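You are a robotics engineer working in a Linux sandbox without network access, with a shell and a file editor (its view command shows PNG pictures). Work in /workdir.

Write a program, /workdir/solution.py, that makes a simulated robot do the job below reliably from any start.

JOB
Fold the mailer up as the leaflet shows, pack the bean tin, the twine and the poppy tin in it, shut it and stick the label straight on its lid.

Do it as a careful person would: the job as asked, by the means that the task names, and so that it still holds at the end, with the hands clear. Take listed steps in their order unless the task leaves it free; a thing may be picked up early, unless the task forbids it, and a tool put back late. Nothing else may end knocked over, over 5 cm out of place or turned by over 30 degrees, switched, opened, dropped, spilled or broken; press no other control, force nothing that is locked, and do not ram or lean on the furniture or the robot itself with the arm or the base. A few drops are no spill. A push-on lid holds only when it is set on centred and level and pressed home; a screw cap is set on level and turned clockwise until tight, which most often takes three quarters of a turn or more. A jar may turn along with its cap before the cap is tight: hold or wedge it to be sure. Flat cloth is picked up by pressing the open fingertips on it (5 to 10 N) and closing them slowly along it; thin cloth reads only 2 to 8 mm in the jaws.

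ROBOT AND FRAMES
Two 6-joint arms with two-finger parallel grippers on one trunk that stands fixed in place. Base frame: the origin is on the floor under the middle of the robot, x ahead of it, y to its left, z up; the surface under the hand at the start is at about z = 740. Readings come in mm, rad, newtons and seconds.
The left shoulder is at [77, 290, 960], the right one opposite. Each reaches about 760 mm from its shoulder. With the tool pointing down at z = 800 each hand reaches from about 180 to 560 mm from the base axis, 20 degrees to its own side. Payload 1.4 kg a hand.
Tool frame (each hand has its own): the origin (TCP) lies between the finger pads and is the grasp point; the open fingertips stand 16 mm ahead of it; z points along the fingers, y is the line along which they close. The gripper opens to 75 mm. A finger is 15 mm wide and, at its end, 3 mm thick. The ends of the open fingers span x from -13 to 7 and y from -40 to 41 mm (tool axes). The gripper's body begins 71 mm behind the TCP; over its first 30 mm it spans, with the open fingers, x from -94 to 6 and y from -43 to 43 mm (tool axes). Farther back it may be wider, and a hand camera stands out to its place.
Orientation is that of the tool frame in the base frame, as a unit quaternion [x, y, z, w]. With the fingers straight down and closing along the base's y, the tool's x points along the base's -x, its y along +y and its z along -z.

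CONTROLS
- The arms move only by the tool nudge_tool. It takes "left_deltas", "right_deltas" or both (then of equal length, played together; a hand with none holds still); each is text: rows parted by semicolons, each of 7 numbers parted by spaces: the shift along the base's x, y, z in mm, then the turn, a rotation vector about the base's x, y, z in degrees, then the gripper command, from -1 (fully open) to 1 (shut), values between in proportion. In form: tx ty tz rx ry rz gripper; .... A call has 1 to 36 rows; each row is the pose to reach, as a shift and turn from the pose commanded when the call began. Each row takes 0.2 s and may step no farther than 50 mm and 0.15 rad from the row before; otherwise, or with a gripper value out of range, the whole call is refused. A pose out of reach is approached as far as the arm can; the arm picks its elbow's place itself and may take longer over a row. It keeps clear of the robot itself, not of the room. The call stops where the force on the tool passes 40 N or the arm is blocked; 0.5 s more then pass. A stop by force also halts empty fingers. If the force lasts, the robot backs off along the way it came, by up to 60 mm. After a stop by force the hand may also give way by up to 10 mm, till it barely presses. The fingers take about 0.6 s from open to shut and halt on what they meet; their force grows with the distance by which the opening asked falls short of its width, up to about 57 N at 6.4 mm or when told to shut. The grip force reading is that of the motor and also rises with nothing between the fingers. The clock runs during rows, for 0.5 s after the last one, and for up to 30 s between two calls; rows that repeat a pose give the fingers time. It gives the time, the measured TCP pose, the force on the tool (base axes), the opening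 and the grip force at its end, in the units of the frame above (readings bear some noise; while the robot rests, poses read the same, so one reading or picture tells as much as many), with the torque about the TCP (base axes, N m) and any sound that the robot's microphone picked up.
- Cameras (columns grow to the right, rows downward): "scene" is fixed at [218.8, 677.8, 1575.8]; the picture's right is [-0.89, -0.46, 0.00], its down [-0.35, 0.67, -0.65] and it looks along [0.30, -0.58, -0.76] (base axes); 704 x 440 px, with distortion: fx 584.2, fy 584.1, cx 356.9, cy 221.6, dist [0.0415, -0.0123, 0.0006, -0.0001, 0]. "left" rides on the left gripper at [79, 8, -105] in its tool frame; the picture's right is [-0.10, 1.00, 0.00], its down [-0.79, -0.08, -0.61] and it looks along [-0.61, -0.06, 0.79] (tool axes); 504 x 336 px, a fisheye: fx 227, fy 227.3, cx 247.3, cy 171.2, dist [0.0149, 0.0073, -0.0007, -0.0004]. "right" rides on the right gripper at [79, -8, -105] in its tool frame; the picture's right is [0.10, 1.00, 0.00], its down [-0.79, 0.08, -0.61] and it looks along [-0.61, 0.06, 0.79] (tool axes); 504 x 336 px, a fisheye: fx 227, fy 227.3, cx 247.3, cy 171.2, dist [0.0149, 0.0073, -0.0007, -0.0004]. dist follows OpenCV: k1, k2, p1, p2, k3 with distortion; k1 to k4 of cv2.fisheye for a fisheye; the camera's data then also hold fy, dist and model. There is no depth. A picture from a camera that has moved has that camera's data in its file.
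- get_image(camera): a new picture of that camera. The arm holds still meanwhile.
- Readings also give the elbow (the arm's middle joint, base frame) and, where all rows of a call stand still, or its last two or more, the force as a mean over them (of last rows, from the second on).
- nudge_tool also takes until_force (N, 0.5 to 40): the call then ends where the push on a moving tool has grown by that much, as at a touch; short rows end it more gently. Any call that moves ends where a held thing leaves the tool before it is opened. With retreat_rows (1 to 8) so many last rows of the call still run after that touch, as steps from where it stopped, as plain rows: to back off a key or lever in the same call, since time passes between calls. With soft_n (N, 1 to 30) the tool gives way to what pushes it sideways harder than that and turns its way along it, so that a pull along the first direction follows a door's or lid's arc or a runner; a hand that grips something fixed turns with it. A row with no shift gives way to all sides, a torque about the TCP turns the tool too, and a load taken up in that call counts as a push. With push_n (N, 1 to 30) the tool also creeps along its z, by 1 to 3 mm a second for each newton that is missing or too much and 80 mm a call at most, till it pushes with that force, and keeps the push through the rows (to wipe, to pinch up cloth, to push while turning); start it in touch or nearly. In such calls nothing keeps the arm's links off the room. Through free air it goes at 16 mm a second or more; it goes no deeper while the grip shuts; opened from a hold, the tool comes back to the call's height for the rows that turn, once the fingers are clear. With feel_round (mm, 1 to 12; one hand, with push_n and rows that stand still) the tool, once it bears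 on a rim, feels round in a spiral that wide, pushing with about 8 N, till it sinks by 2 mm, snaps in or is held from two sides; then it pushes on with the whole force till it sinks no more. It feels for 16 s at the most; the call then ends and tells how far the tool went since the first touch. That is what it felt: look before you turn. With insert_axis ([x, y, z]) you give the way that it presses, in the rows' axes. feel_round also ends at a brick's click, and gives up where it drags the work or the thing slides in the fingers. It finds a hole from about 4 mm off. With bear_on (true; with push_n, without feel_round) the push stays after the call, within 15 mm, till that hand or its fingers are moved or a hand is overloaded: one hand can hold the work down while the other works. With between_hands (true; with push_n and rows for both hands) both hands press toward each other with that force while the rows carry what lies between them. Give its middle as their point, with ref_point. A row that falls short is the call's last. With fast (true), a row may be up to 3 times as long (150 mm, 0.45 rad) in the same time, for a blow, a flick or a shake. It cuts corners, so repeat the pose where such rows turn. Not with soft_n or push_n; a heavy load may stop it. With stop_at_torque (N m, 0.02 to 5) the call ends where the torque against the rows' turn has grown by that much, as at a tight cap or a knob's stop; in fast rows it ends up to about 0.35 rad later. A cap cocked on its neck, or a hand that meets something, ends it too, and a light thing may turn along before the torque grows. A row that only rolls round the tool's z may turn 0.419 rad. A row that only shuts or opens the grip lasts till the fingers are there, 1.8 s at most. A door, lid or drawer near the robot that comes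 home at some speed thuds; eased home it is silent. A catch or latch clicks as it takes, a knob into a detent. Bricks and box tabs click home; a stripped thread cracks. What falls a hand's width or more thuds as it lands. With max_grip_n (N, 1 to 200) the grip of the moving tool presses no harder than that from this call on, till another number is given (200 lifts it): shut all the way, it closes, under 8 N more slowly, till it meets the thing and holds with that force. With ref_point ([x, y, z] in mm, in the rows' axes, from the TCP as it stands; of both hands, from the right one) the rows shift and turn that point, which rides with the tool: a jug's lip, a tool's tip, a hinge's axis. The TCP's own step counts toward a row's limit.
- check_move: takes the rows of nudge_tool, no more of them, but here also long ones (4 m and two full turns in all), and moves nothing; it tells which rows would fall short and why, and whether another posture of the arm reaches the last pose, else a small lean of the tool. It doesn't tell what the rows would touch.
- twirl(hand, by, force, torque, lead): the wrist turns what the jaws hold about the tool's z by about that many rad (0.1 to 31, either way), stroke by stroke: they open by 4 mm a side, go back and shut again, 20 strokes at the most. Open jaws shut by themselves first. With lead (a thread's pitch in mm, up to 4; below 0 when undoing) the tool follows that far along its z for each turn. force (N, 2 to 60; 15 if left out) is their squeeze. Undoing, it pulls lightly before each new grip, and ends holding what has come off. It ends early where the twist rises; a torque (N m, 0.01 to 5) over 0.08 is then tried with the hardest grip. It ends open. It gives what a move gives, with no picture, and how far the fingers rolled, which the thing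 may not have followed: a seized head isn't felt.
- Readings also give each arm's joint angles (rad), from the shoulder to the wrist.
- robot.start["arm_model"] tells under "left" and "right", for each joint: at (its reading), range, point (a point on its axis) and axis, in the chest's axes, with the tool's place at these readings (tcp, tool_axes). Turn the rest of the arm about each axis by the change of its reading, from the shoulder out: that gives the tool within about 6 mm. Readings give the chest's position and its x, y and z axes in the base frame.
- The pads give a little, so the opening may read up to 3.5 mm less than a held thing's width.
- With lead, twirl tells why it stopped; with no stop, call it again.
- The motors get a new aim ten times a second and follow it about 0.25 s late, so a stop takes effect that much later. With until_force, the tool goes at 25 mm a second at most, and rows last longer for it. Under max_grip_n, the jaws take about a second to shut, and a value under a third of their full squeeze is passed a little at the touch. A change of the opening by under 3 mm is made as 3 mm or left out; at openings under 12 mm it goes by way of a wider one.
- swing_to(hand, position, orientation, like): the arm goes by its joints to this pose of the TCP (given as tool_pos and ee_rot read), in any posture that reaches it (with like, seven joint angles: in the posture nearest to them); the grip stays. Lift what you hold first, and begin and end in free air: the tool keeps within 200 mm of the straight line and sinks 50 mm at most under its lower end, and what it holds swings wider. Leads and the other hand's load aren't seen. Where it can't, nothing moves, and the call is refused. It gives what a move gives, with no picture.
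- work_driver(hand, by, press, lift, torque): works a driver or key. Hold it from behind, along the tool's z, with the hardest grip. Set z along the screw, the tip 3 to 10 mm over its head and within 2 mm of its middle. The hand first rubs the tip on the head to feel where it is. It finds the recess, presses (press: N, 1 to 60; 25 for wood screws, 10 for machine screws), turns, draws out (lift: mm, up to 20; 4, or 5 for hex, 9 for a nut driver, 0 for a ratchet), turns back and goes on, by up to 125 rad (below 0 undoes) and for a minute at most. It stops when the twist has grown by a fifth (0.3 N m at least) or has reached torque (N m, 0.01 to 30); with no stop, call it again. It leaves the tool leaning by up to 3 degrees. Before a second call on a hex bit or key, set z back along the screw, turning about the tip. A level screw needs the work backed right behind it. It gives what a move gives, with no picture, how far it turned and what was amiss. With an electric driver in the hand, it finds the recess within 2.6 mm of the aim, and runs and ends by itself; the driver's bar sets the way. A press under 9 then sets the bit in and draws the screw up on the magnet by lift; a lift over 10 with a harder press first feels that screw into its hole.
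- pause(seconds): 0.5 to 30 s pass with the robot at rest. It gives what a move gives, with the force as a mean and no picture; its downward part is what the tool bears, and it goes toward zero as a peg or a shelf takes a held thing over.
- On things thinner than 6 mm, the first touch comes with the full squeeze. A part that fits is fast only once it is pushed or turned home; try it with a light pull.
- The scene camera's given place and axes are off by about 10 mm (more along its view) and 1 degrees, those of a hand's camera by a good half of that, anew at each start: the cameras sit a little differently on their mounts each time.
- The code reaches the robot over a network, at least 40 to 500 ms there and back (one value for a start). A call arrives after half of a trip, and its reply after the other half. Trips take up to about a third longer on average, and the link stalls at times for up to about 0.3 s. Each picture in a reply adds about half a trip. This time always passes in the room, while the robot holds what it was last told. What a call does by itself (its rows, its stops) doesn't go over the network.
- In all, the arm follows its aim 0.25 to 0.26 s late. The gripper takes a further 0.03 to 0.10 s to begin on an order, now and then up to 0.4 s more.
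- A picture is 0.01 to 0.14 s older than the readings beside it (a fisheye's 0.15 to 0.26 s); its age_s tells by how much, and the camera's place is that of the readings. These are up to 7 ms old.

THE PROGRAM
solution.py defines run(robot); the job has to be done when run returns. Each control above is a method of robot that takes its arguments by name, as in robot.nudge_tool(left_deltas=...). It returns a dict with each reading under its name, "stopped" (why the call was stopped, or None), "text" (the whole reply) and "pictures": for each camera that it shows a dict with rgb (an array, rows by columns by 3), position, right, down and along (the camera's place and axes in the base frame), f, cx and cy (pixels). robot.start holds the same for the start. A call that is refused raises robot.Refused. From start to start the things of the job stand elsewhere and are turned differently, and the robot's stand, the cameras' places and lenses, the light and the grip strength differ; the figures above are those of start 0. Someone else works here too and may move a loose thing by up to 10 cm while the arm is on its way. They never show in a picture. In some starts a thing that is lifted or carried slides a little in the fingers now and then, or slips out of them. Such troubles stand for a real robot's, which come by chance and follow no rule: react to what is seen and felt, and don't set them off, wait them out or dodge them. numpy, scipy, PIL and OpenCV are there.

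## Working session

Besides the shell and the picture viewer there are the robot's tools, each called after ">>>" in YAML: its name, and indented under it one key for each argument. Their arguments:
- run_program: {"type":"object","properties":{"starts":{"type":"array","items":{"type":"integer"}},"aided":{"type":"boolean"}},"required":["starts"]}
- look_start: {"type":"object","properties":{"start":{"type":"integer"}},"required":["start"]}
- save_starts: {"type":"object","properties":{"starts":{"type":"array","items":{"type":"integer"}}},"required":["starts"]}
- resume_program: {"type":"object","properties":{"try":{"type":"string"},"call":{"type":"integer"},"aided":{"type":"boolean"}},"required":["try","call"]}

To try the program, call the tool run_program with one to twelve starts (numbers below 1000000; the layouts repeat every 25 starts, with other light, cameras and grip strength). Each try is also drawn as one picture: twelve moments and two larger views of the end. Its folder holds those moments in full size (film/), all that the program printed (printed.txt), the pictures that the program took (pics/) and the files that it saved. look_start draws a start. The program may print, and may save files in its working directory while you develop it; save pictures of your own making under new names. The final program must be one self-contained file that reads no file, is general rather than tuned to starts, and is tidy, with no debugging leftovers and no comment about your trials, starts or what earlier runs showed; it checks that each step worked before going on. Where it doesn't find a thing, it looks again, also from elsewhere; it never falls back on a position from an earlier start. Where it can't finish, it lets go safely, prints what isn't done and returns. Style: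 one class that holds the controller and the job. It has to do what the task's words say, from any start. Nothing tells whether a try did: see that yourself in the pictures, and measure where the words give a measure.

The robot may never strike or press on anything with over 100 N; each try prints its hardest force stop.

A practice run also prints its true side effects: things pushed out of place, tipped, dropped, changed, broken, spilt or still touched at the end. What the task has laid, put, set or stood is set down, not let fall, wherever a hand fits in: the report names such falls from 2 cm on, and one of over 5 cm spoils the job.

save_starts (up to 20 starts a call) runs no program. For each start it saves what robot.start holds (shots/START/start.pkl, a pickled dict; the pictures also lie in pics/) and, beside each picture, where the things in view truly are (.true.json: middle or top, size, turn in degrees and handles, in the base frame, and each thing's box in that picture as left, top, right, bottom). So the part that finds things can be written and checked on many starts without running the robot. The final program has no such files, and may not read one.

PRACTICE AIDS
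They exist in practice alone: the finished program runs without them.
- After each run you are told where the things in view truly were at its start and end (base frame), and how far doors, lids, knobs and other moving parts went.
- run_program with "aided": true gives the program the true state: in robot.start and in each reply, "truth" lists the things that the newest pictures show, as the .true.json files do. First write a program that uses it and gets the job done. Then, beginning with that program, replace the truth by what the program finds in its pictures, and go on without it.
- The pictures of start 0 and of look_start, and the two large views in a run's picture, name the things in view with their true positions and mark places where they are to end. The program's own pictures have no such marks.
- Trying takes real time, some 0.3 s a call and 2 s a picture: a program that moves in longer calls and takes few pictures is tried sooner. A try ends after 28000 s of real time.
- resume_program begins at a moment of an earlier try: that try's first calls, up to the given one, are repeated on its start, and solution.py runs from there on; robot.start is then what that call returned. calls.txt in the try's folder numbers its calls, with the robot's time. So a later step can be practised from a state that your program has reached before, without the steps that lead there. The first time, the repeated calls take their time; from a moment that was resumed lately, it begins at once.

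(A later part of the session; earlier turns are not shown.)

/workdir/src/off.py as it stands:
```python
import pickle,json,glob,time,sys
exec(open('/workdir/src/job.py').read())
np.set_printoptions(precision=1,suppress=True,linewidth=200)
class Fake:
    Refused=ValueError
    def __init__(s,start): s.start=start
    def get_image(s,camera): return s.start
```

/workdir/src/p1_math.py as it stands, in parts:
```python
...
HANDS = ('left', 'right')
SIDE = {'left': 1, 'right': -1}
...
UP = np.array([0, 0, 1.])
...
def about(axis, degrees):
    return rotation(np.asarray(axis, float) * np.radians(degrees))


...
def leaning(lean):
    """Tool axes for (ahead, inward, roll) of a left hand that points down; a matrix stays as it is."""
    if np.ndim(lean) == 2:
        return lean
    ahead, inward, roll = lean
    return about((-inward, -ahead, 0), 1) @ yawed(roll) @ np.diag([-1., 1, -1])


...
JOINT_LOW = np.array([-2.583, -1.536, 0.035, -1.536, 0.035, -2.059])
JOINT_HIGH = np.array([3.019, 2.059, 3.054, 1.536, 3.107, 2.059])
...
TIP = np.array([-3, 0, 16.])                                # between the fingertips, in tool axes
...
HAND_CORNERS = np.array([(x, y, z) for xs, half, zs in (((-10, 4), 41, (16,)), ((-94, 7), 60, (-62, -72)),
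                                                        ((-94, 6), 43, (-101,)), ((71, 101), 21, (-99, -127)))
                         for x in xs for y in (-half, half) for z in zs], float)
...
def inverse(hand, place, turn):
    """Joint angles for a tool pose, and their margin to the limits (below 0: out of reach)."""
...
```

>>> run_program:
  starts: [0,3]
  aided: true

```text
start 0: the program ran to its end; ended at 425 s after 193 calls; force stops 0; side effects: seed box front is still touched; picture: runs/068_start0/film.png
truly, at the start (base frame, mm): mailer middle [453.0, 92.0, 741.0], turned -62.0 degrees; bean tin middle [424.0, -198.0, 748.0], turned 145.0 degrees; mailer inside top [456.0, 94.0, 743.0], turned -62.0 degrees; twine middle [483.0, -294.0, 749.0], turned -147.0 degrees; poppy tin middle [308.0, -147.0, 748.0], turned -114.0 degrees; label middle [602.0, 398.0, 815.0], turned -117.0 degrees; mailer left front ear middle [309.0, 154.0, 741.0], turned to -0.0 degrees (shut 90.0, open 0.0); mailer front wall middle [367.0, 46.0, 741.0], turned to 0.0 degrees (shut 90.0, open 0.0); mailer left outer wall middle [389.0, 211.0, 741.0], turned to 0.0 degrees (shut 90.0, open 0.0); mailer left wall top middle [370.0, 246.0, 741.0], turned to 0.0 degrees (shut 90.0, open 0.0); mailer left inner wall middle [351.0, 281.0, 741.0], turned to 0.0 degrees (shut 90.0, open 0.0); mailer left back ear middle [480.0, 246.0, 741.0], turned to 0.0 degrees (shut 90.0, open 0.0); mailer right front ear middle [426.0, -62.0, 741.0], turned to -0.0 degrees (shut 90.0, open 0.0); mailer back wall middle [539.0, 139.0, 741.0], turned to -0.0 degrees (shut 90.0, open 0.0); mailer right outer wall middle [517.0, -27.0, 741.0], turned to 0.0 degrees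 (shut 90.0, open 0.0); mailer right wall top middle [536.0, -62.0, 741.0], turned to 0.0 degrees (shut 90.0, open 0.0)
truly, at the end (base frame, mm): mailer middle [423.0, 8.0, 742.0], turned -90.0 degrees; bean tin middle [555.0, -279.0, 748.0], turned -179.0 degrees; mailer inside top [427.0, 8.0, 743.0], turned -90.0 degrees; twine middle [470.0, -353.0, 749.0], turned -147.0 degrees; poppy tin middle [559.0, -352.0, 748.0], turned -180.0 degrees; label middle [602.0, 398.0, 815.0], turned -117.0 degrees; mailer front wall middle [325.0, 8.0, 741.0], turned to 0.0 degrees (shut 90.0, open 0.0); mailer right front ear middle [326.0, -114.0, 742.0], turned to 0.1 degrees (shut 90.0, open 0.0); mailer right outer wall middle [422.0, -127.0, 742.0], turned to 0.0 degrees (shut 90.0, open 0.0); mailer right wall top middle [422.0, -167.0, 742.0], turned to -0.1 degrees (shut 90.0, open 0.0); mailer left front ear middle [326.0, 131.0, 742.0], turned to 0.1 degrees (shut 90.0, open 0.0); mailer back wall middle [521.0, 8.0, 742.0], turned to -0.0 degrees (shut 90.0, open 0.0); mailer left outer wall middle [423.0, 143.0, 742.0], turned to 0.0 degrees (shut 90.0, open 0.0); mailer right inner wall middle [422.0, -206.0, 742.0], turned to 0.0 degrees (shut 90.0, open 0.0); mailer right back ear middle [519.0, -115.0, 742.0], turned to 0.0 degrees (shut 90.0, open 0.0); mailer left wall top middle [423.0, 183.0, 742.0], turned to 0.0 degrees (shut 90.0, open 0.0)
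truly, parts that move: mailer left front ear turns from 90 (shut) to 0 (open) degrees: -0 at the start, -0 to 0.1 on the way, 0.1 at the end; mailer front wall turns from 90 (shut) to 0 (open) degrees: 0 at the start, 0 to 0 on the way, 0 at the end; mailer left outer wall turns from 90 (shut) to 0 (open) degrees: 0 at the start, 0 to 0 on the way, 0 at the end; mailer left wall top turns from 90 (shut) to 0 (open) degrees: 0 at the start, 0 to 0 on the way, 0 at the end; mailer left inner wall turns from 90 (shut) to 0 (open) degrees: 0 at the start, 0 to 0 on the way, 0 at the end; mailer left back ear turns from 90 (shut) to 0 (open) degrees: 0 at the start, 0 to 0 on the way, 0 at the end; mailer right front ear turns from 90 (shut) to 0 (open) degrees: -0 at the start, -0 to 0.1 on the way, 0.1 at the end; mailer back wall turns from 90 (shut) to 0 (open) degrees: -0 at the start, -0 to -0 on the way, -0 at the end
Stopped: the right hand cannot reach [318. -29. 802.]. Not done: breaking the creases.
The right hand could not withdraw: the right hand cannot reach [318. -29. 823.]

start 3: the program ran to its end; ended at 208 s after 117 calls; force stops 0; side effects: none; picture: runs/068_start3/film.png
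truly, at the start (base frame, mm): mailer middle [322.0, 20.0, 741.0], turned -127.0 degrees; bean tin middle [364.0, -285.0, 748.0], turned 19.0 degrees; mailer inside top [325.0, 18.0, 743.0], turned -127.0 degrees; twine middle [456.0, -355.0, 749.0], turned 100.0 degrees; poppy tin middle [564.0, -319.0, 748.0], turned -44.0 degrees; label middle [476.0, 386.0, 815.0], turned -126.0 degrees; mailer front wall middle [244.0, 79.0, 741.0], turned to 0.0 degrees (shut 90.0, open 0.0); mailer left front ear middle [318.0, 176.0, 741.0], turned to -0.0 degrees (shut 90.0, open 0.0); mailer right front ear middle [172.0, -21.0, 741.0], turned to -0.0 degrees (shut 90.0, open 0.0); mailer left outer wall middle [403.0, 129.0, 741.0], turned to 0.0 degrees (shut 90.0, open 0.0); mailer right outer wall middle [242.0, -88.0, 741.0], turned to -0.0 degrees (shut 90.0, open 0.0); mailer left wall top middle [426.0, 161.0, 741.0], turned to 0.0 degrees (shut 90.0, open 0.0); mailer back wall middle [401.0, -38.0, 741.0], turned to -0.0 degrees (shut 90.0, open 0.0); mailer right wall top middle [218.0, -120.0, 741.0], turned to 0.0 degrees (shut 90.0, open 0.0); mailer left back ear middle [473.0, 61.0, 741.0], turned to 0.0 degrees (shut 90.0, open 0.0); mailer left inner wall middle [450.0, 192.0, 741.0], turned to 0.0 degrees (shut 90.0, open 0.0)
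truly, at the end (base frame, mm): mailer middle [338.0, -9.0, 742.0], turned -94.0 degrees; bean tin middle [377.0, -355.0, 748.0], turned -2.0 degrees; mailer inside top [342.0, -9.0, 743.0], turned -94.0 degrees; twine middle [456.0, -355.0, 749.0], turned 100.0 degrees; poppy tin middle [564.0, -319.0, 748.0], turned -44.0 degrees; label middle [476.0, 386.0, 815.0], turned -126.0 degrees; mailer right wall top middle [326.0, -183.0, 742.0], turned to -0.0 degrees (shut 90.0, open 0.0); mailer right outer wall middle [329.0, -143.0, 742.0], turned to 0.0 degrees (shut 90.0, open 0.0); mailer right inner wall middle [323.0, -222.0, 742.0], turned to 0.0 degrees (shut 90.0, open 0.0); mailer right back ear middle [426.0, -138.0, 742.0], turned to 0.1 degrees (shut 90.0, open 0.0); mailer right front ear middle [233.0, -124.0, 742.0], turned to 0.0 degrees (shut 90.0, open 0.0); mailer right lid wing middle [524.0, -137.0, 742.0], turned to 0.1 degrees (shut 90.0, open 0.0); mailer back wall middle [436.0, -16.0, 742.0], turned to -0.0 degrees (shut 90.0, open 0.0); mailer front wall middle [241.0, -2.0, 742.0], turned to 0.0 degrees (shut 90.0, open 0.0); mailer lid middle [532.0, -23.0, 742.0], turned to 0.0 degrees (shut 90.0, open 0.0); label feeder middle [506.0, 364.0, 777.0], turned -126.0 degrees
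truly, parts that move: mailer front wall turns from 90 (shut) to 0 (open) degrees: 0 at the start, 0 to 0 on the way, 0 at the end; mailer left front ear turns from 90 (shut) to 0 (open) degrees: -0 at the start, -0 to -0 on the way, 0 at the end; mailer right front ear turns from 90 (shut) to 0 (open) degrees: -0 at the start, -0 to -0 on the way, 0 at the end; mailer left outer wall turns from 90 (shut) to 0 (open) degrees: 0 at the start, 0 to 0 on the way, -0 at the end; mailer right outer wall turns from 90 (shut) to 0 (open) degrees: -0 at the start, -0 to -0 on the way, 0 at the end; mailer left wall top turns from 90 (shut) to 0 (open) degrees: 0 at the start, 0 to 0 on the way, 0 at the end; mailer back wall turns from 90 (shut) to 0 (open) degrees: -0 at the start, -0 to -0 on the way, -0 at the end; mailer right wall top turns from 90 (shut) to 0 (open) degrees: 0 at the start, 0 to 0.4 on the way, -0 at the end
Stopped: the mailer cannot be brought into place. Not done: making room, breaking the creases.
```

```bash
cd /workdir; for s in 0 3; do echo == $s; sed 's/np.float64//g; s/array//g' runs/068_start$s/dbg.txt | awk '/LOOK/{p=1} p' | cut -c1-180; done
```

```text
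== 0
76 LOOK r 354 0.75  | off: x-2 | 
77 drag r [ 38. 220.  89.] err [-2.  0. -4.] op 0 
78 drag r [-161.  269.    5.] err [-5. -5.  2.] op 0 x=408 y=11 yaw=8
83 LOOK r 367 0.74  | off: x-2 | 
85 drag r [  -2. -107.    2.] err [-6.  0. -1.] op 0 x=433 yaw=4
90 LOOK r 354 0.72  | off: y-2 | 
92 drag r [  8. 232.   4.] err [-1. -1.  1.] op 0 x=424 y=3 yaw=1
97 LOOK r 376 0.75  | off:  | 
calibrated {'left': '1.1', 'right': '0.7', 'scene': '0.0'} [415.9   9.4   2. ] ([419.0, 5.0, 742.0], 1.0)
    left lag [ 4.4 23.9  7.5 10.2 10.4 22.7] bias [  3.7 -26.7  15.9  -8.3   6.6  -5.5] foot [ 6.8  1.3 -3.4] cam [-7.6 -1.5  8.7]
    right lag [ 6.9 28.1 16.3 16.5 17.7 18.9] bias [ 0.8 -5.5 -0.8 -1.5  0.7 -0.8] foot [-5.7 -1.9  3.9] cam [-6.7  0.5  1.9]
180 prepare l [-31. 207. 236.] err [-1.  2.  1.] op 75 x=416 y=9
MARK prepare call 180 real 286
184 LOOK r 503 0.98  | off:  | 
185 prise r [-105.   33.   67.] err [-1.  3. -3.] op 75 
187 prise r [-105.   30.    5.] err [-2.  1.  8.] op 75 
188 prise r [-114.   34.    1.] err [-9.  4. -3.] op 58 x=412
189 prise r [-94.  31.  20.] err [  6.  -3. -15.] op 43 
190 prise r [-95.  26.  30.] err [ 4. -9. -5.] op 73 x=419 y=11
193 withdraw r [-94.  24.  32.] err [  6. -11.  -3.] op 74 
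END 193 real 316
== 3
64 LOOK r 306 0.57  | off:  | 
65 drag r [166.  64.  88.] err [-4.  4. -5.] op 0 
66 drag r [197. -33.   1.] err [-20.  50.  -2.] op 0 x=372 y=58 yaw=-25
71 LOOK r 329 0.61  | off:  | 
73 drag r [ 38. 206.   4.] err [-10.  -2.   1.] op 0 x=364 y=-6 yaw=-9
78 LOOK r 351 0.64  | off: x+2 | 
79 drag r [  -1. -112.   89.] err [-1. -2. -4.] op 0 
80 drag r [ -42. -110.    3.] err [4. 1. 0.] op 0 x=335 yaw=-5
85 LOOK r 369 0.66  | off:  | 
87 drag r [ 40. 221.   1.] err [-40.  14.  -2.] op 0 
88 rise r [ 84. 203.  98.] err [ 4. -3. -0.] op 0 x=337
92 LOOK r 359 0.65  | off:  | 
94 drag r [ 39. 218.   2.] err [-37.   9.  -1.] op 0 
95 rise r [ 76. 207.  98.] err [ 1. -2. -1.] op 0 y=-4
99 LOOK r 358 0.65  | off:  | 
101 drag r [ 38. 219.   2.] err [-36.   9.  -1.] op 0 
102 rise r [ 80. 206.  99.] err [ 6. -4.  1.] op 0 x=339 yaw=-3
106 LOOK r 358 0.65  | off:  | 
108 drag r [ -2. 220.   2.] err [-34.   6.  -1.] op 0 
113 LOOK r 359 0.65  | off:  | 
114 withdraw l [-101.  432.  246.] err [-4.  4.  2.] op 75 
END 117 real 173
```

View /workdir/runs/068_start3/film.png

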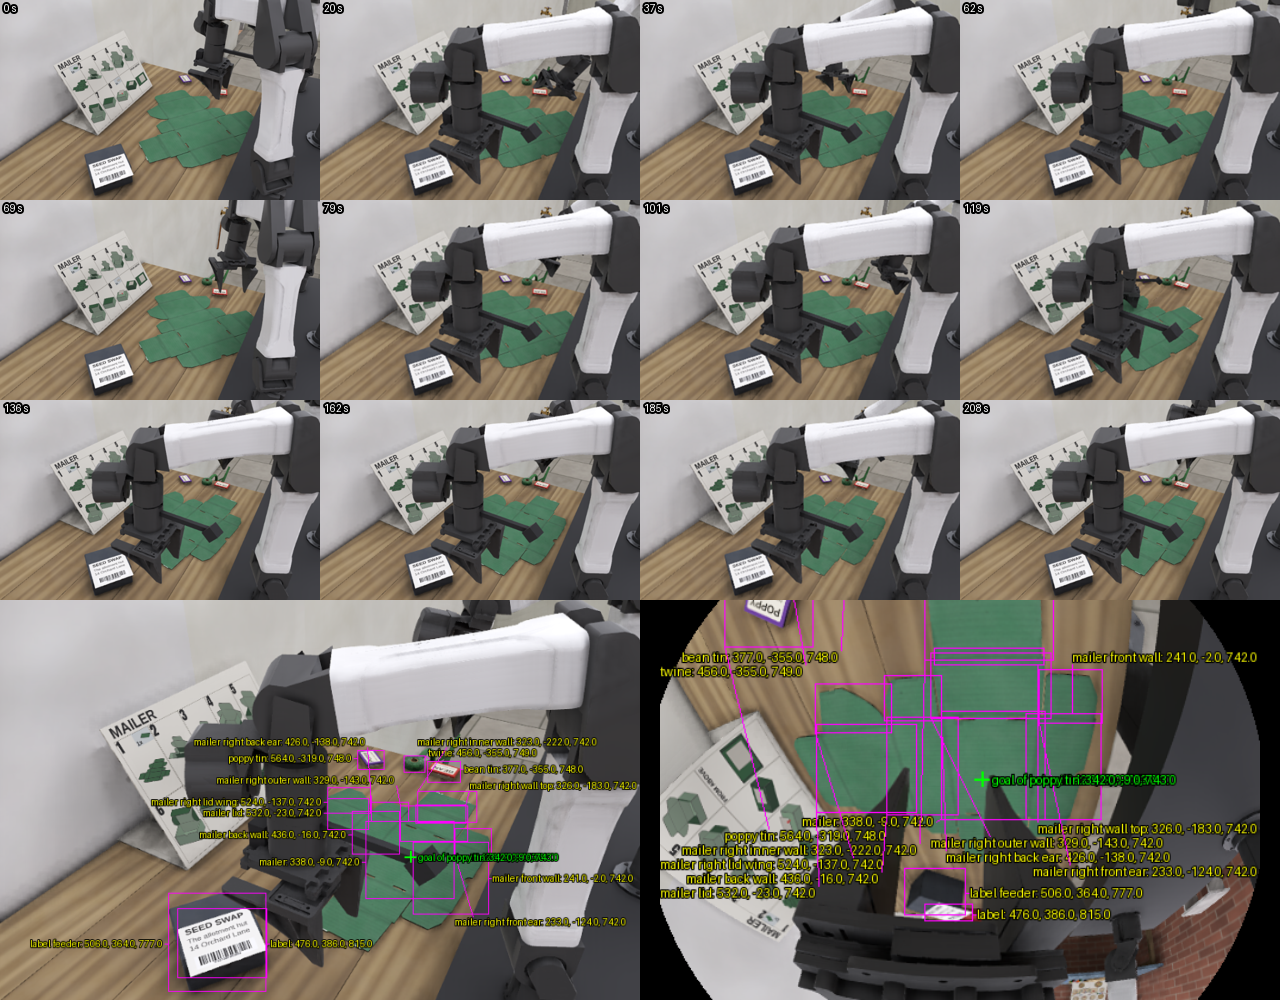

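```bash
cd /workdir && sed -n 1,43p dev/ops.py | cut -c1-330; grep -h -i -A7 "^.*front" runs/028_start1/dbg.txt | head -0; ls runs | tr '\n' ' '
```

```text
UP=np.array([0,0,1.])
def lift(d,*a,**k):
    for n in range(3):
        ok=lift1(d,*a,**k); d.locate()
        if ok: break
def lift1(d,h,edge,u,lean_,top,length,press=20,squeeze=12,stepwise=False,spare=7,moment=0.15,tag='lift'):
    """one finger outside the free edge, the other on the card; squeeze and turn about the crease"""
    u=np.r_[u,0.]; edge=np.r_[edge,0.]; axis=np.cross(UP,u); R0=own(lean_); turn=lambda a:rv(axis*D(a))
    def load(a,arm,force,m=0):
        F=-force*unit(UP-0.3*turn(a)@R0[:,2]); return dict(push=F,twist=np.cross(turn(a)@u*arm/1000,F)+axis*m)
    def say(t):
        y=d.B.T@d.now(h)[1][:,1]*[1,SIDE[h],1]; a=-np.degrees(np.arcsin(y[2]*np.sign(y@u))); d.say('%s %s tilt %.1f gf %.0f'%(tag,t,a,d.r[h+'_grip_force']),h); return a
    p=edge+u*(37.5-spare); d.fly(h,p+UP*45,turn(-3.3)@R0,75)
    d.mv(h,S(p+UP*22,step=10),S(p+UP*12,step=4)); p=p-0.5*(d.where(h)-p)*[1,1,0]
    d.mv(h,S(p-UP*3,step=3)); say('touch'); d.anchor(h)
    clear=37.5-(d.where(h)-edge)@u
    d.mv(h,S(**load(0,0,press/2),n=2),S(**load(0,22,press),n=3),S(gap=45,n=2),max_grip_n=squeeze+2); a0=say('closed %.0f'%clear)
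    gap=d.r[h+'_opening']; d.anchor(h,True); arm=max(gap,length)-gap/2; foot=d.where(h)+turn(a0)@u*arm
    at=lambda a,**kw:S(foot-turn(a)@u*arm,turn(a)@R0,**load(a,arm,press*(1-a/220),moment),**kw)
    steps=[S(foot-turn(a0)@u*arm,turn(a0)@R0,**load(a0,arm*0.8,press),n=2,gap=gap-15),at(3,n=3),*[at(a) for a in np.linspace(8,top,int(top/5))],S(n=2)]
    if stepwise:
        for k in range(0,len(steps),2): d.mv(h,*steps[k:k+2],max_grip_n=squeeze); say(k)
    else: d.mv(h,*steps,max_grip_n=squeeze); say('top')
    ok=d.r[h+'_grip_force']>3
    d.mv(h,S(gap=75),max_grip_n=200)
    d.mv(h,S(push=(0,0,0),n=2),S(foot-turn(top)@u*arm+UP*25),S(foot-u*arm+UP*110,R0,step=25)); say('off'); return ok
def drag(d,h,x,y,angle=0,at=(0,20),press=9):
    k=SIDE[h]; v=d.upright(h,at,6); d.fly(h,(*at,40),v,70); d.mv(h,S((*at,10),step=15),S((*at,-3),step=4),S(push=(0,0,-press),n=3))
    p,R=d.want[h]; B=rz(D(angle)); c=np.array([x,y,d.c[2]]); q=c+B@d.B.T@(p-d.c); F=unit(q-p+1e-9)*press*0.35-UP*press
    d.do(h,dict(F=F,n=2),dict(p=q,R=B@d.B.T@R,step=12),dict(F=-UP*press,n=2)); d.say('dragged',h)
    d.rise(h,50); d.locate()
def flaps_up(d):
    lift(d,'right',(-134.3,30),(1,0),(0,20,-90),48,73,tag='front')
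    lift(d,'right',(0,249),(0,-1),(10,0,0),50,70.5,tag='rstrip')
    d.fly('right',(0,300,200),(0,0,0))
    lift(d,'left',(0,249),(0,-1),(10,0,0),50,70.5,tag='lstrip')
    d.fly('left',(0,300,200),(0,0,0))
    lift(d,'right',(131.4,123),(-1,0),(0,-5,-90),62,70,spare=6,tag='back')
    d.mark('flaps')
def normal(name,ang): return frames(ang)[name][0][:,2]
BACK=((20,27,(30,65,0)),(40,25,(25,68,10)),(60,20,(15,68,15)),(80,16,(10,62,10)),(100,13,(8,50,0)),(120,7,(0,35,0)))
PRESS=((130,170,7,(-5,25,0),1,1),(135,120,6,(-6,22,0),1.4,1.4),(136,80,6,(-6,22,0),2.2,2.2),(138,58,5,(-6,22,0),3,2),(152,58,4,(-3,18,0),5,0),(165,58,3,(0,12,0),7,0),(172,58,2,(0,12,0),10,0))
def back_wall(d,h):
002_start0 003_start0 004_start1 004_start8 005_start1 006_start1 007_start1 008_start1 009_start1 010_start1 011_start1 012_start1 013_start1 014_start1 015_start1 016_start1 017_start1 018_start1 019_start1 020_start1 021_start1 022_start1 023_start1 024_start1 025_start1 026_start1 027_start1 028_start1 029_start1 030_start1 031_start1 032_start1 033_start1 034_start1 035_start1 036_start1 037_start1 038_start1 039_start1 040_start1 041_start1 042_start1 043_start1 044_start1 045_start1 046_start1 047_start1 048_start1 049_start1 050_start1 051_start1 052_start1 053_start1 054_start1 055_start1 056_start1 057_start1 058_start1 059_start1 060_start1 061_start1 062_start1 063_start1 064_start1 065_start0 065_start3 066_start0 067_start0 068_start0 068_start3 
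```

```bash
cd /workdir && for r in 020 024 025 026 027; do echo == $r; grep -h -E "touch|closed| top|off" runs/${r}_start1/dbg.txt | cut -c1-170 | head -24; done
```

```text
== 020
4 10s closed tilt -1.6 gf 11.4 r at [ -8. 213.  -3.] err [-8. -3.  1.] F [-2.  1. 29.] op 74  (372, -53, 742, 0, 0)
10 22s off tilt 1.1 gf 0.1 r at [  1. 221.  63.] err [1. 5. 2.] F [ 7.  1. -1.] op 75 Rinnerwall=8 (372, -51, 742, 0, 0)
13 31s closed tilt -4.4 gf 12.1 r at [-106.   36.   -3.] err [ 6. -2.  1.] F [-1.  1. 23.] op 62 Rinnerwall=8 (372, -51, 742, 0, 0)
17 38s off tilt 0.2 gf 0.1 r at [-101.   30.   58.] err [-6.  0. -4.] F [ 5.  3. -1.] op 75 Rinnerwall=8 (375, -51, 742, 0, 0)
22 51s closed tilt -1.9 gf 5.7 l at [-11. 221.  -7.] err [-11.   5.  -3.] F [-2. -1. 29.] op 65 Rinnerwall=8 (375, -50, 742, 0, 0)
34 73s off tilt 2.1 gf 0.2 l at [ -1. 219.  58.] err [-1.  8. -3.] F [ 7. -4. -1.] op 75 Linnerwall=18 Rinnerwall=8 (374, -49, 742, -1, 0)
== 024
8 22s front touch tilt -4.4 gf 0 r at [-98.  26.   1.] err [ 1. -2.  4.] F [-8. -4. 10.] op 75  (389, -41, 742, -1, 0)
9 25s front closed 1 tilt -3.9 gf 9 r at [-98.  25.   0.] err [ 0. -1. -1.] F [-5. -4. 23.] op 72  (390, -41, 742, -1, 0)
10 30s front top tilt 47.7 gf 10 r at [-83.  25.  30.] err [ 3. -0.  0.] F [-6. -2. 13.] op 67 frontwall=52 (390, -41, 741, -1, 0)
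12 35s front off tilt 0.5 gf 0 r at [-103.   24.  117.] err [-5. -1.  4.] F [5. 2. 0.] op 75 frontwall=22 (390, -40, 742, -1, 0)
15 43s rstrip touch tilt -3.9 gf 0 r at [  6. 216.   2.] err [ 2. -0.  5.] F [-8. -1.  8.] op 75 frontwall=22 (390, -40, 742, -1, 0)
16 46s rstrip closed 4 tilt -1.9 gf 2 r at [  6. 218.  -0.] err [ 0.  2. -2.] F [-6.  0. 20.] op 68 frontwall=22 (389, -42, 742, -1, 0)
17 52s rstrip top tilt 50.7 gf 6 r at [  8. 204.  30.] err [ 2. -1.  2.] F [-4. -3. 11.] op 63 Rinnerwall=50 Rwalltop=3 frontwall=22 (386, -44, 742, 0, 0)
19 57s rstrip off tilt 0.9 gf 0 r at [  6. 224. 115.] err [-0.  5.  4.] F [8. 2. 0.] op 75 Rinnerwall=22 frontwall=22 (386, -44, 742, 0, 0)
23 66s lstrip touch tilt -4.4 gf 0 l at [ -3. 221.   2.] err [-7.  1.  5.] F [-13.   1.   9.] op 75 Rinnerwall=22 frontwall=22 (386, -44, 742, 0, 0)
24 69s lstrip closed 9 tilt -2.6 gf 2 l at [ -4. 226.  -2.] err [-1.  6. -4.] F [-1. -2. 19.] op 62 Rinnerwall=22 frontwall=22 (385, -41, 742, 0, 0)
25 74s lstrip top tilt 50.4 gf 0 l at [ -4. 212.  24.] err [ 0.  0. -6.] F [-5.  6. 10.] op 56 frontwall=22 Rinnerwall=22 (385, -39, 742, 0, 0)
27 79s lstrip off tilt 0.9 gf 0 l at [ -2. 228. 111.] err [3. 2. 1.] F [ 7. -4.  0.] op 75 Rinnerwall=22 frontwall=22 (385, -39, 742, 0, 0)
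31 89s back touch tilt -4.8 gf 0 r at [101. 127.   1.] err [-1.  1.  4.] F [-4.  0.  6.] op 74 Rinnerwall=22 (385, -39, 742, 0, 0)
32 92s back closed 7 tilt -3.7 gf 0 r at [105. 126.  -2.] err [ 4. -1. -4.] F [ 1.  1. 22.] op 64 Rinnerwall=22 (385, -39, 742, 0, 0)
33 97s back top tilt 61.7 gf 0 r at [ 83. 125.  30.] err [-1. -0. -4.] F [ 3. -0.  7.] op 57 Rinnerwall=22 frontwall=22 (382, -39, 741, -1, 0)
35 103s back off tilt 2.2 gf 0 r at [117. 126. 112.] err [12.  1.  1.] F [-11.  -3.  -1.] op 75 Rinnerwall=22 (382, -39, 742, -1, 0)
== 025
8 22s front touch tilt -2.4 gf 0 r at [-106.   31.    2.] err [-4.  2.  5.] F [-8. -4. 12.] op 75  (392, -40, 742, -1, 0)
9 30s front closed 9 tilt -3.5 gf 14 r at [-102.   31.    1.] err [ 4.  1. -1.] F [-2. -1. 24.] op 61  (391, -40, 742, -1, 0)
10 35s front top tilt 47.6 gf 13 r at [-84.  31.  34.] err [ 3. -0. -1.] F [-8. -3. 12.] op 57 frontwall=51 (391, -40, 741, -1, 0)
12 40s front off tilt 0.5 gf 0 r at [-107.   32.  117.] err [-5.  0.  4.] F [5. 2. 0.] op 75 frontwall=17 (391, -40, 742, -1, 0)
15 48s rstrip touch tilt -2.7 gf 0 r at [ -3. 217.   1.] err [-4.  0.  4.] F [-2. -1. 11.] op 75 frontwall=17 (391, -40, 742, -1, 0)
16 57s rstrip closed 6 tilt -1.8 gf 14 r at [ -4. 218.  -1.] err [-1.  1. -2.] F [ 0. -2. 24.] op 67 frontwall=17 (391, -43, 742, -1, 0)
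17 63s rstrip top tilt 50.7 gf 7 r at [ -2. 205.  31.] err [ 2. -0.  2.] F [-4. -3. 12.] op 61 Rinnerwall=50 Rwalltop=2 frontwall=17 (388, -44, 742, 0, 0)
19 68s rstrip off tilt 1.0 gf 0 r at [ -4. 223. 114.] err [-0.  5.  4.] F [7. 2. 0.] op 75 Rinnerwall=22 frontwall=17 (388, -44, 742, 0, 0)
23 77s lstrip touch tilt -3.6 gf 0 l at [ -4. 219.   0.] err [-6. -0.  3.] F [-4. -1.  9.] op 75 Rinnerwall=22 frontwall=17 (388, -44, 742, 0, 0)
24 85s lstrip closed 8 tilt -2.4 gf 12 l at [ -8. 224.  -3.] err [-4.  5. -4.] F [ 2. -1. 22.] op 59 Rinnerwall=22 frontwall=17 (387, -39, 742, 0, 0)
25 90s lstrip top tilt 49.9 gf 0 l at [ -5. 209.  22.] err [ 3. -0. -8.] F [-5.  6. 10.] op 51 Lwalltop=-3 Linnerwall=3 frontwall=17 Rinnerwall=22 (387, -39, 742, 0, 0)
27 95s lstrip off tilt 0.9 gf 0 l at [ -7. 226. 110.] err [1. 2. 1.] F [ 7. -4.  1.] op 75 Linnerwall=6 Rinnerwall=22 frontwall=17 (387, -39, 742, 0, 0)
30 101s lstrip touch tilt -3.2 gf 0 l at [ -2. 219.   1.] err [-4.  1.  4.] F [-4.  2. 10.] op 75 Linnerwall=6 Rinnerwall=22 frontwall=17 (387, -39, 742, 0, 0)
31 110s lstrip closed 7 tilt -2.3 gf 14 l at [ -4. 220.  -3.] err [-2.  1. -4.] F [ 2. -0. 22.] op 64 Linnerwall=4 Lwalltop=-4 Rinnerwall=22 frontwall=17 (386, -35, 742, 
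32 114s lstrip top tilt 50.6 gf 10 l at [ -1. 206.  31.] err [ 3. -0.  3.] F [-4.  4. 13.] op 58 Linnerwall=50 Lwalltop=2 frontwall=17 Rinnerwall=22 (384, -34, 742, -1, 0
34 120s lstrip off tilt 0.8 gf 0 l at [ -4. 225. 111.] err [0. 6. 2.] F [ 6. -3.  1.] op 75 Linnerwall=17 Rinnerwall=22 frontwall=17 (384, -34, 742, -1, 0)
38 129s back touch tilt -4.0 gf 0 r at [ 99. 130.   0.] err [-4.  2.  3.] F [-12.  -2.   5.] op 74 Rinnerwall=22 Linnerwall=17 (384, -34, 742, -1, 0)
39 138s back closed 5 tilt -2.6 gf 15 r at [104. 129.  -3.] err [ 5. -1. -3.] F [ 1.  2. 20.] op 58 Rinnerwall=22 Linnerwall=17 (382, -37, 742, 1, 0)
40 144s back top tilt 60.6 gf 0 r at [ 79. 128.  27.] err [-4. -1. -9.] F [3. 0. 8.] op 51 Rinnerwall=22 frontwall=17 (373, -38, 742, 2, 0)
42 149s back off tilt 2.5 gf 0 r at [115. 129. 110.] err [11. -1.  0.] F [-10.  -3.  -1.] op 75 Rinnerwall=22 Linnerwall=17 (373, -38, 742, 2, 0)
45 155s back touch tilt -3.5 gf 0 r at [ 99. 126.   0.] err [-1. -1.  3.] F [-6. -1.  6.] op 75 Rinnerwall=22 (373, -38, 742, 2, 0)
46 163s back closed 6 tilt -2.5 gf 13 r at [102. 125.  -3.] err [ 3. -0. -3.] F [-1.  2. 22.] op 62 Rinnerwall=22 (375, -38, 742, 2, 0)
47 169s back top tilt 61.2 gf 0 r at [ 80. 124.  28.] err [-1. -1. -5.] F [4. 0. 8.] op 54 Rinnerwall=22 backwall=6 frontwall=18 (371, -39, 742, 3, 0)
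49 174s back off tilt 1.0 gf 0 r at [107. 125. 110.] err [ 5. -0.  1.] F [-12.  -4.  -1.] op 75 Rinnerwall=22 backwall=6 Linnerwall=18 (370, -40, 748, 2, 6)
== 026
4 10s back touch tilt -3.8 gf 0 r at [100. 131.   1.] err [-3.  1.  4.] F [-4.  1.  6.] op 75  (372, -52, 741, 0, 0)
5 18s back closed 6 tilt -2.6 gf 9 r at [102. 130.  -3.] err [ 2. -1. -3.] F [-4.  0. 23.] op 62  (374, -53, 742, 0, 0)
15 35s back off tilt 2.3 gf 0 r at [115. 129. 110.] err [13. -1.  0.] F [-9. -2.  0.] op 75  (371, -53, 742, 0, 0)
19 46s lstrip touch tilt -2.7 gf 0 l at [ -2. 220.   0.] err [-3.  2.  3.] F [-1. -1.  9.] op 75  (371, -53, 742, 0, 0)
20 53s lstrip closed 9 tilt -2.1 gf 12 l at [ -6. 224.  -4.] err [-4.  4. -4.] F [ 0. -3. 23.] op 63  (370, -47, 742, 0, 0)
29 68s lstrip off tilt 0.6 gf 0 l at [ -3. 229. 112.] err [2. 5. 4.] F [ 7. -4.  0.] op 75 Linnerwall=18 Lwalltop=-2 (370, -47, 742, 0, 0)
== 027
8 22s front touch tilt -2.3 gf 0 r at [-108.   32.    1.] err [-7.  3.  4.] F [-10.  -4.  16.] op 74  (383, -49, 742, 0, 0)
9 29s front closed 11 tilt -3.4 gf 8 r at [-108.   34.   -1.] err [ 0.  2. -3.] F [-0. -1. 26.] op 61  (383, -49, 742, 0, 0)
10 33s front top tilt 46.6 gf 0 r at [-87.  32.  20.] err [  7.  -2. -12.] F [-5. -1. 13.] op 45  (382, -49, 742, 0, 0)
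12 38s front off tilt 0.3 gf 0 r at [-113.   34.  114.] err [-5. -0.  3.] F [5. 2. 1.] op 75  (388, -46, 742, 0, 0)
15 44s front touch tilt -3.1 gf 0 r at [-107.   31.    2.] err [-5.  2.  5.] F [-2. -2. 14.] op 75  (388, -46, 742, 0, 0)
16 51s front closed 10 tilt -4.8 gf 14 r at [-108.   35.   -3.] err [-1.  3. -4.] F [-1. -2. 24.] op 63  (387, -46, 742, 0, 0)
17 55s front top tilt 46.4 gf 14 r at [-86.  32.  31.] err [ 8. -3. -1.] F [-2. -1. 17.] op 61 frontwall=52 (387, -46, 742, 0, 0)
19 61s front off tilt 0.4 gf 0 r at [-112.   35.  114.] err [-4.  0.  3.] F [5. 3. 0.] op 75 frontwall=18 (387, -47, 742, 0, 0)
22 69s rstrip touch tilt -2.8 gf 0 r at [ -3. 217.   1.] err [-6. -1.  4.] F [-7. -1. 11.] op 75 frontwall=18 (387, -47, 742, 0, 0)
23 76s rstrip closed 5 tilt -1.7 gf 10 r at [ -4. 217.  -1.] err [-1.  0. -1.] F [ 0. -1. 27.] op 67 frontwall=18 (387, -50, 742, 0, 0)
24 81s rstrip top tilt 50.8 gf 11 r at [ -3. 202.  28.] err [ 2. -2. -1.] F [-4. -2. 17.] op 66 Rinnerwall=53 frontwall=18 (384, -50, 742, 1, 0)
26 86s rstrip off tilt 1.0 gf 0 r at [ -3. 222. 113.] err [1. 5. 3.] F [ 8.  2. -1.] op 75 Rinnerwall=23 frontwall=18 (384, -50, 742, 1, 0)
30 94s lstrip touch tilt -2.9 gf 0 l at [ -1. 221.  -0.] err [-3.  4.  3.] F [-1.  1.  9.] op 75 Rinnerwall=23 frontwall=18 (384, -50, 742, 1, 0)
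31 101s lstrip closed 10 tilt -2.1 gf 13 l at [ -6. 224.  -4.] err [-4.  3. -4.] F [ 2. -2. 23.] op 62 Rinnerwall=23 frontwall=18 (383, -44, 742, 0, 0)
32 106s lstrip top tilt 49.6 gf 13 l at [ -2. 206.  28.] err [ 4. -4.  0.] F [-3.  1. 17.] op 60 Linnerwall=52 frontwall=18 Rinnerwall=23 (382, -44, 742, 0, 0)
34 111s lstrip off tilt 0.7 gf 0 l at [ -5. 229. 110.] err [1. 4. 2.] F [ 7. -4.  1.] op 75 Linnerwall=17 Rinnerwall=23 frontwall=18 (382, -44, 742, 0, 0)
38 121s back touch tilt -3.8 gf 0 r at [ 96. 124.   0.] err [-5. -1.  3.] F [-2.  4.  6.] op 75 Rinnerwall=23 Linnerwall=17 (382, -44, 742, 0, 0)
39 128s back closed 2 tilt -2.3 gf 10 r at [ 99. 122.  -4.] err [ 3. -2. -4.] F [ 3.  3. 23.] op 66 Rinnerwall=23 (382, -44, 742, 0, 0)
40 133s back top tilt 62.8 gf 13 r at [ 80. 121.  30.] err [ 0. -1. -0.] F [-0. -0. 16.] op 64 Rinnerwall=23 backwall=63 frontwall=18 (382, -44, 742, 0, 0)
42 139s back off tilt 2.4 gf 0 r at [109. 121. 109.] err [10. -1.  1.] F [-10.  -4.  -0.] op 74 Rinnerwall=23 backwall=18 Linnerwall=17 (385, -44, 760, 0, 17)
```

```bash
cd /workdir/src && cat > /tmp/t_reach.py <<'E'
exec(open('/workdir/src/off.py').read())
np.set_printoptions(precision=2)
def margins(hand,x0,y0,edge,inward,lean,top):
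    side=SIDE[hand]; M=np.diag([1.,side,1]); inward=np.r_[inward,0.]; axis=np.cross(UP,inward); foot=np.r_[edge,0]+inward*73; out=[]
    for a,up in((-3,70),(-3,0),(top/2,0),(top,0),(top,15)):
        tip=np.array([x0,y0,741.5])+M@(foot-about(axis,a)@inward*37+UP*up); turn=M@about(axis,a)@leaning(lean)@M
        j,m=inverse(hand,tip-turn@TIP,turn); k=np.argmin(np.minimum(j-JOINT_LOW,JOINT_HIGH-j)); c=(tip+(HAND_CORNERS-TIP)@turn.T)
        out.append((m,k,c[:,2].min()-740,c[c[:,2]<868][:,0].min()))
    w=min(out); return '%.2f j%d z%.0f x%.0f'%(w[0],w[1],min(o[2] for o in out[3:]),min(o[3] for o in out))
for x0 in(350,390,420,468):
  for y0 in(0,-60):
    print(x0,y0,'|'.join(margins('right',x0,y0,(-134.3,y),(1,0),(0,i,-90),t) for y,i,t in((30,20,48),(60,20,48),(60,30,48),(60,40,48),(60,30,40),(110,30,40))))
print('strips')
for x0 in(350,390,420,468):
  for y0 in(0,-60):
    print(x0,y0,'|'.join(margins(h,x0,y0,(0,249),(0,-1),(a,0,0),50) for h in HANDS for a in(5,10,20)),'| back',margins('right',x0,y0,(131.4,123),(-1,0),(0,-5,-90),62))
E
python3 /tmp/t_reach.py
```

```text
350 0 0.22 j3 z-3 x186|0.23 j3 z-3 x186|0.38 j3 z-4 x185|0.39 j2 z-4 x185|0.51 j2 z-4 x185|0.39 j2 z-4 x185
350 -60 0.23 j3 z-3 x186|0.22 j3 z-3 x186|0.32 j3 z-4 x185|0.29 j2 z-4 x185|0.37 j2 z-4 x185|0.30 j2 z-4 x185
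390 0 0.03 j3 z-3 x226|0.06 j3 z-3 x226|0.21 j3 z-4 x225|0.37 j3 z-4 x225|0.44 j3 z-4 x225|0.39 j3 z-4 x225
390 -60 0.07 j3 z-3 x226|0.07 j3 z-3 x226|0.17 j3 z-4 x225|0.26 j3 z-4 x225|0.38 j3 z-4 x225|0.32 j3 z-4 x225
420 0 -0.16 j3 z-3 x256|-0.10 j3 z-3 x256|0.07 j3 z-4 x255|0.23 j3 z-4 x255|0.32 j3 z-4 x255|0.28 j3 z-4 x255
420 -60 -0.08 j3 z-3 x256|-0.06 j3 z-3 x256|0.04 j3 z-4 x255|0.14 j3 z-4 x255|0.27 j3 z-4 x255|0.22 j3 z-4 x255
468 0 -0.43 j3 z-3 x304|-0.47 j3 z-3 x304|-0.30 j3 z-4 x303|-0.04 j3 z-4 x303|0.08 j3 z-4 x303|0.07 j3 z-4 x303
468 -60 -0.49 j3 z-3 x304|-0.43 j3 z-3 x304|-0.23 j3 z-4 x303|-0.10 j3 z-4 x303|0.06 j3 z-4 x303|0.03 j3 z-4 x303
strips
350 0 0.29 j3 z-2 x234|0.39 j3 z-2 x223|0.61 j3 z-3 x203|0.29 j3 z-2 x234|0.39 j3 z-2 x223|0.61 j3 z-3 x203 | back 0.39 j3 z-2 x282
350 -60 0.05 j3 z-2 x234|0.15 j3 z-2 x223|0.35 j3 z-3 x203|0.51 j3 z-2 x234|0.63 j3 z-2 x223|0.57 j2 z-3 x203 | back 0.42 j3 z-2 x282
390 0 0.22 j3 z-2 x274|0.34 j3 z-2 x263|0.61 j3 z-3 x243|0.22 j3 z-2 x274|0.34 j3 z-2 x263|0.61 j3 z-3 x243 | back 0.24 j3 z-2 x322
390 -60 -0.05 j3 z-2 x274|0.08 j3 z-2 x263|0.33 j3 z-3 x243|0.45 j3 z-2 x274|0.59 j3 z-2 x263|0.62 j4 z-3 x243 | back 0.37 j3 z-2 x322
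420 0 0.15 j3 z-2 x304|0.29 j3 z-2 x293|0.60 j3 z-3 x273|0.15 j3 z-2 x304|0.29 j3 z-2 x293|0.60 j3 z-3 x273 | back -0.08 j3 z-2 x352
420 -60 -0.19 j3 z-2 x304|-0.00 j3 z-2 x293|0.31 j3 z-3 x273|0.40 j3 z-2 x304|0.55 j3 z-2 x293|0.62 j4 z-3 x273 | back 0.23 j3 z-2 x352
468 0 -0.06 j3 z-2 x352|0.17 j3 z-2 x341|0.55 j3 z-3 x321|-0.06 j3 z-2 x352|0.17 j3 z-2 x341|0.55 j3 z-3 x321 | back -0.42 j3 z-2 x400
468 -60 -0.33 j3 z-2 x352|-0.26 j3 z-2 x341|0.22 j3 z-3 x321|0.27 j3 z-2 x352|0.46 j3 z-2 x341|0.61 j4 z-3 x321 | back -0.20 j3 z-2 x400
```

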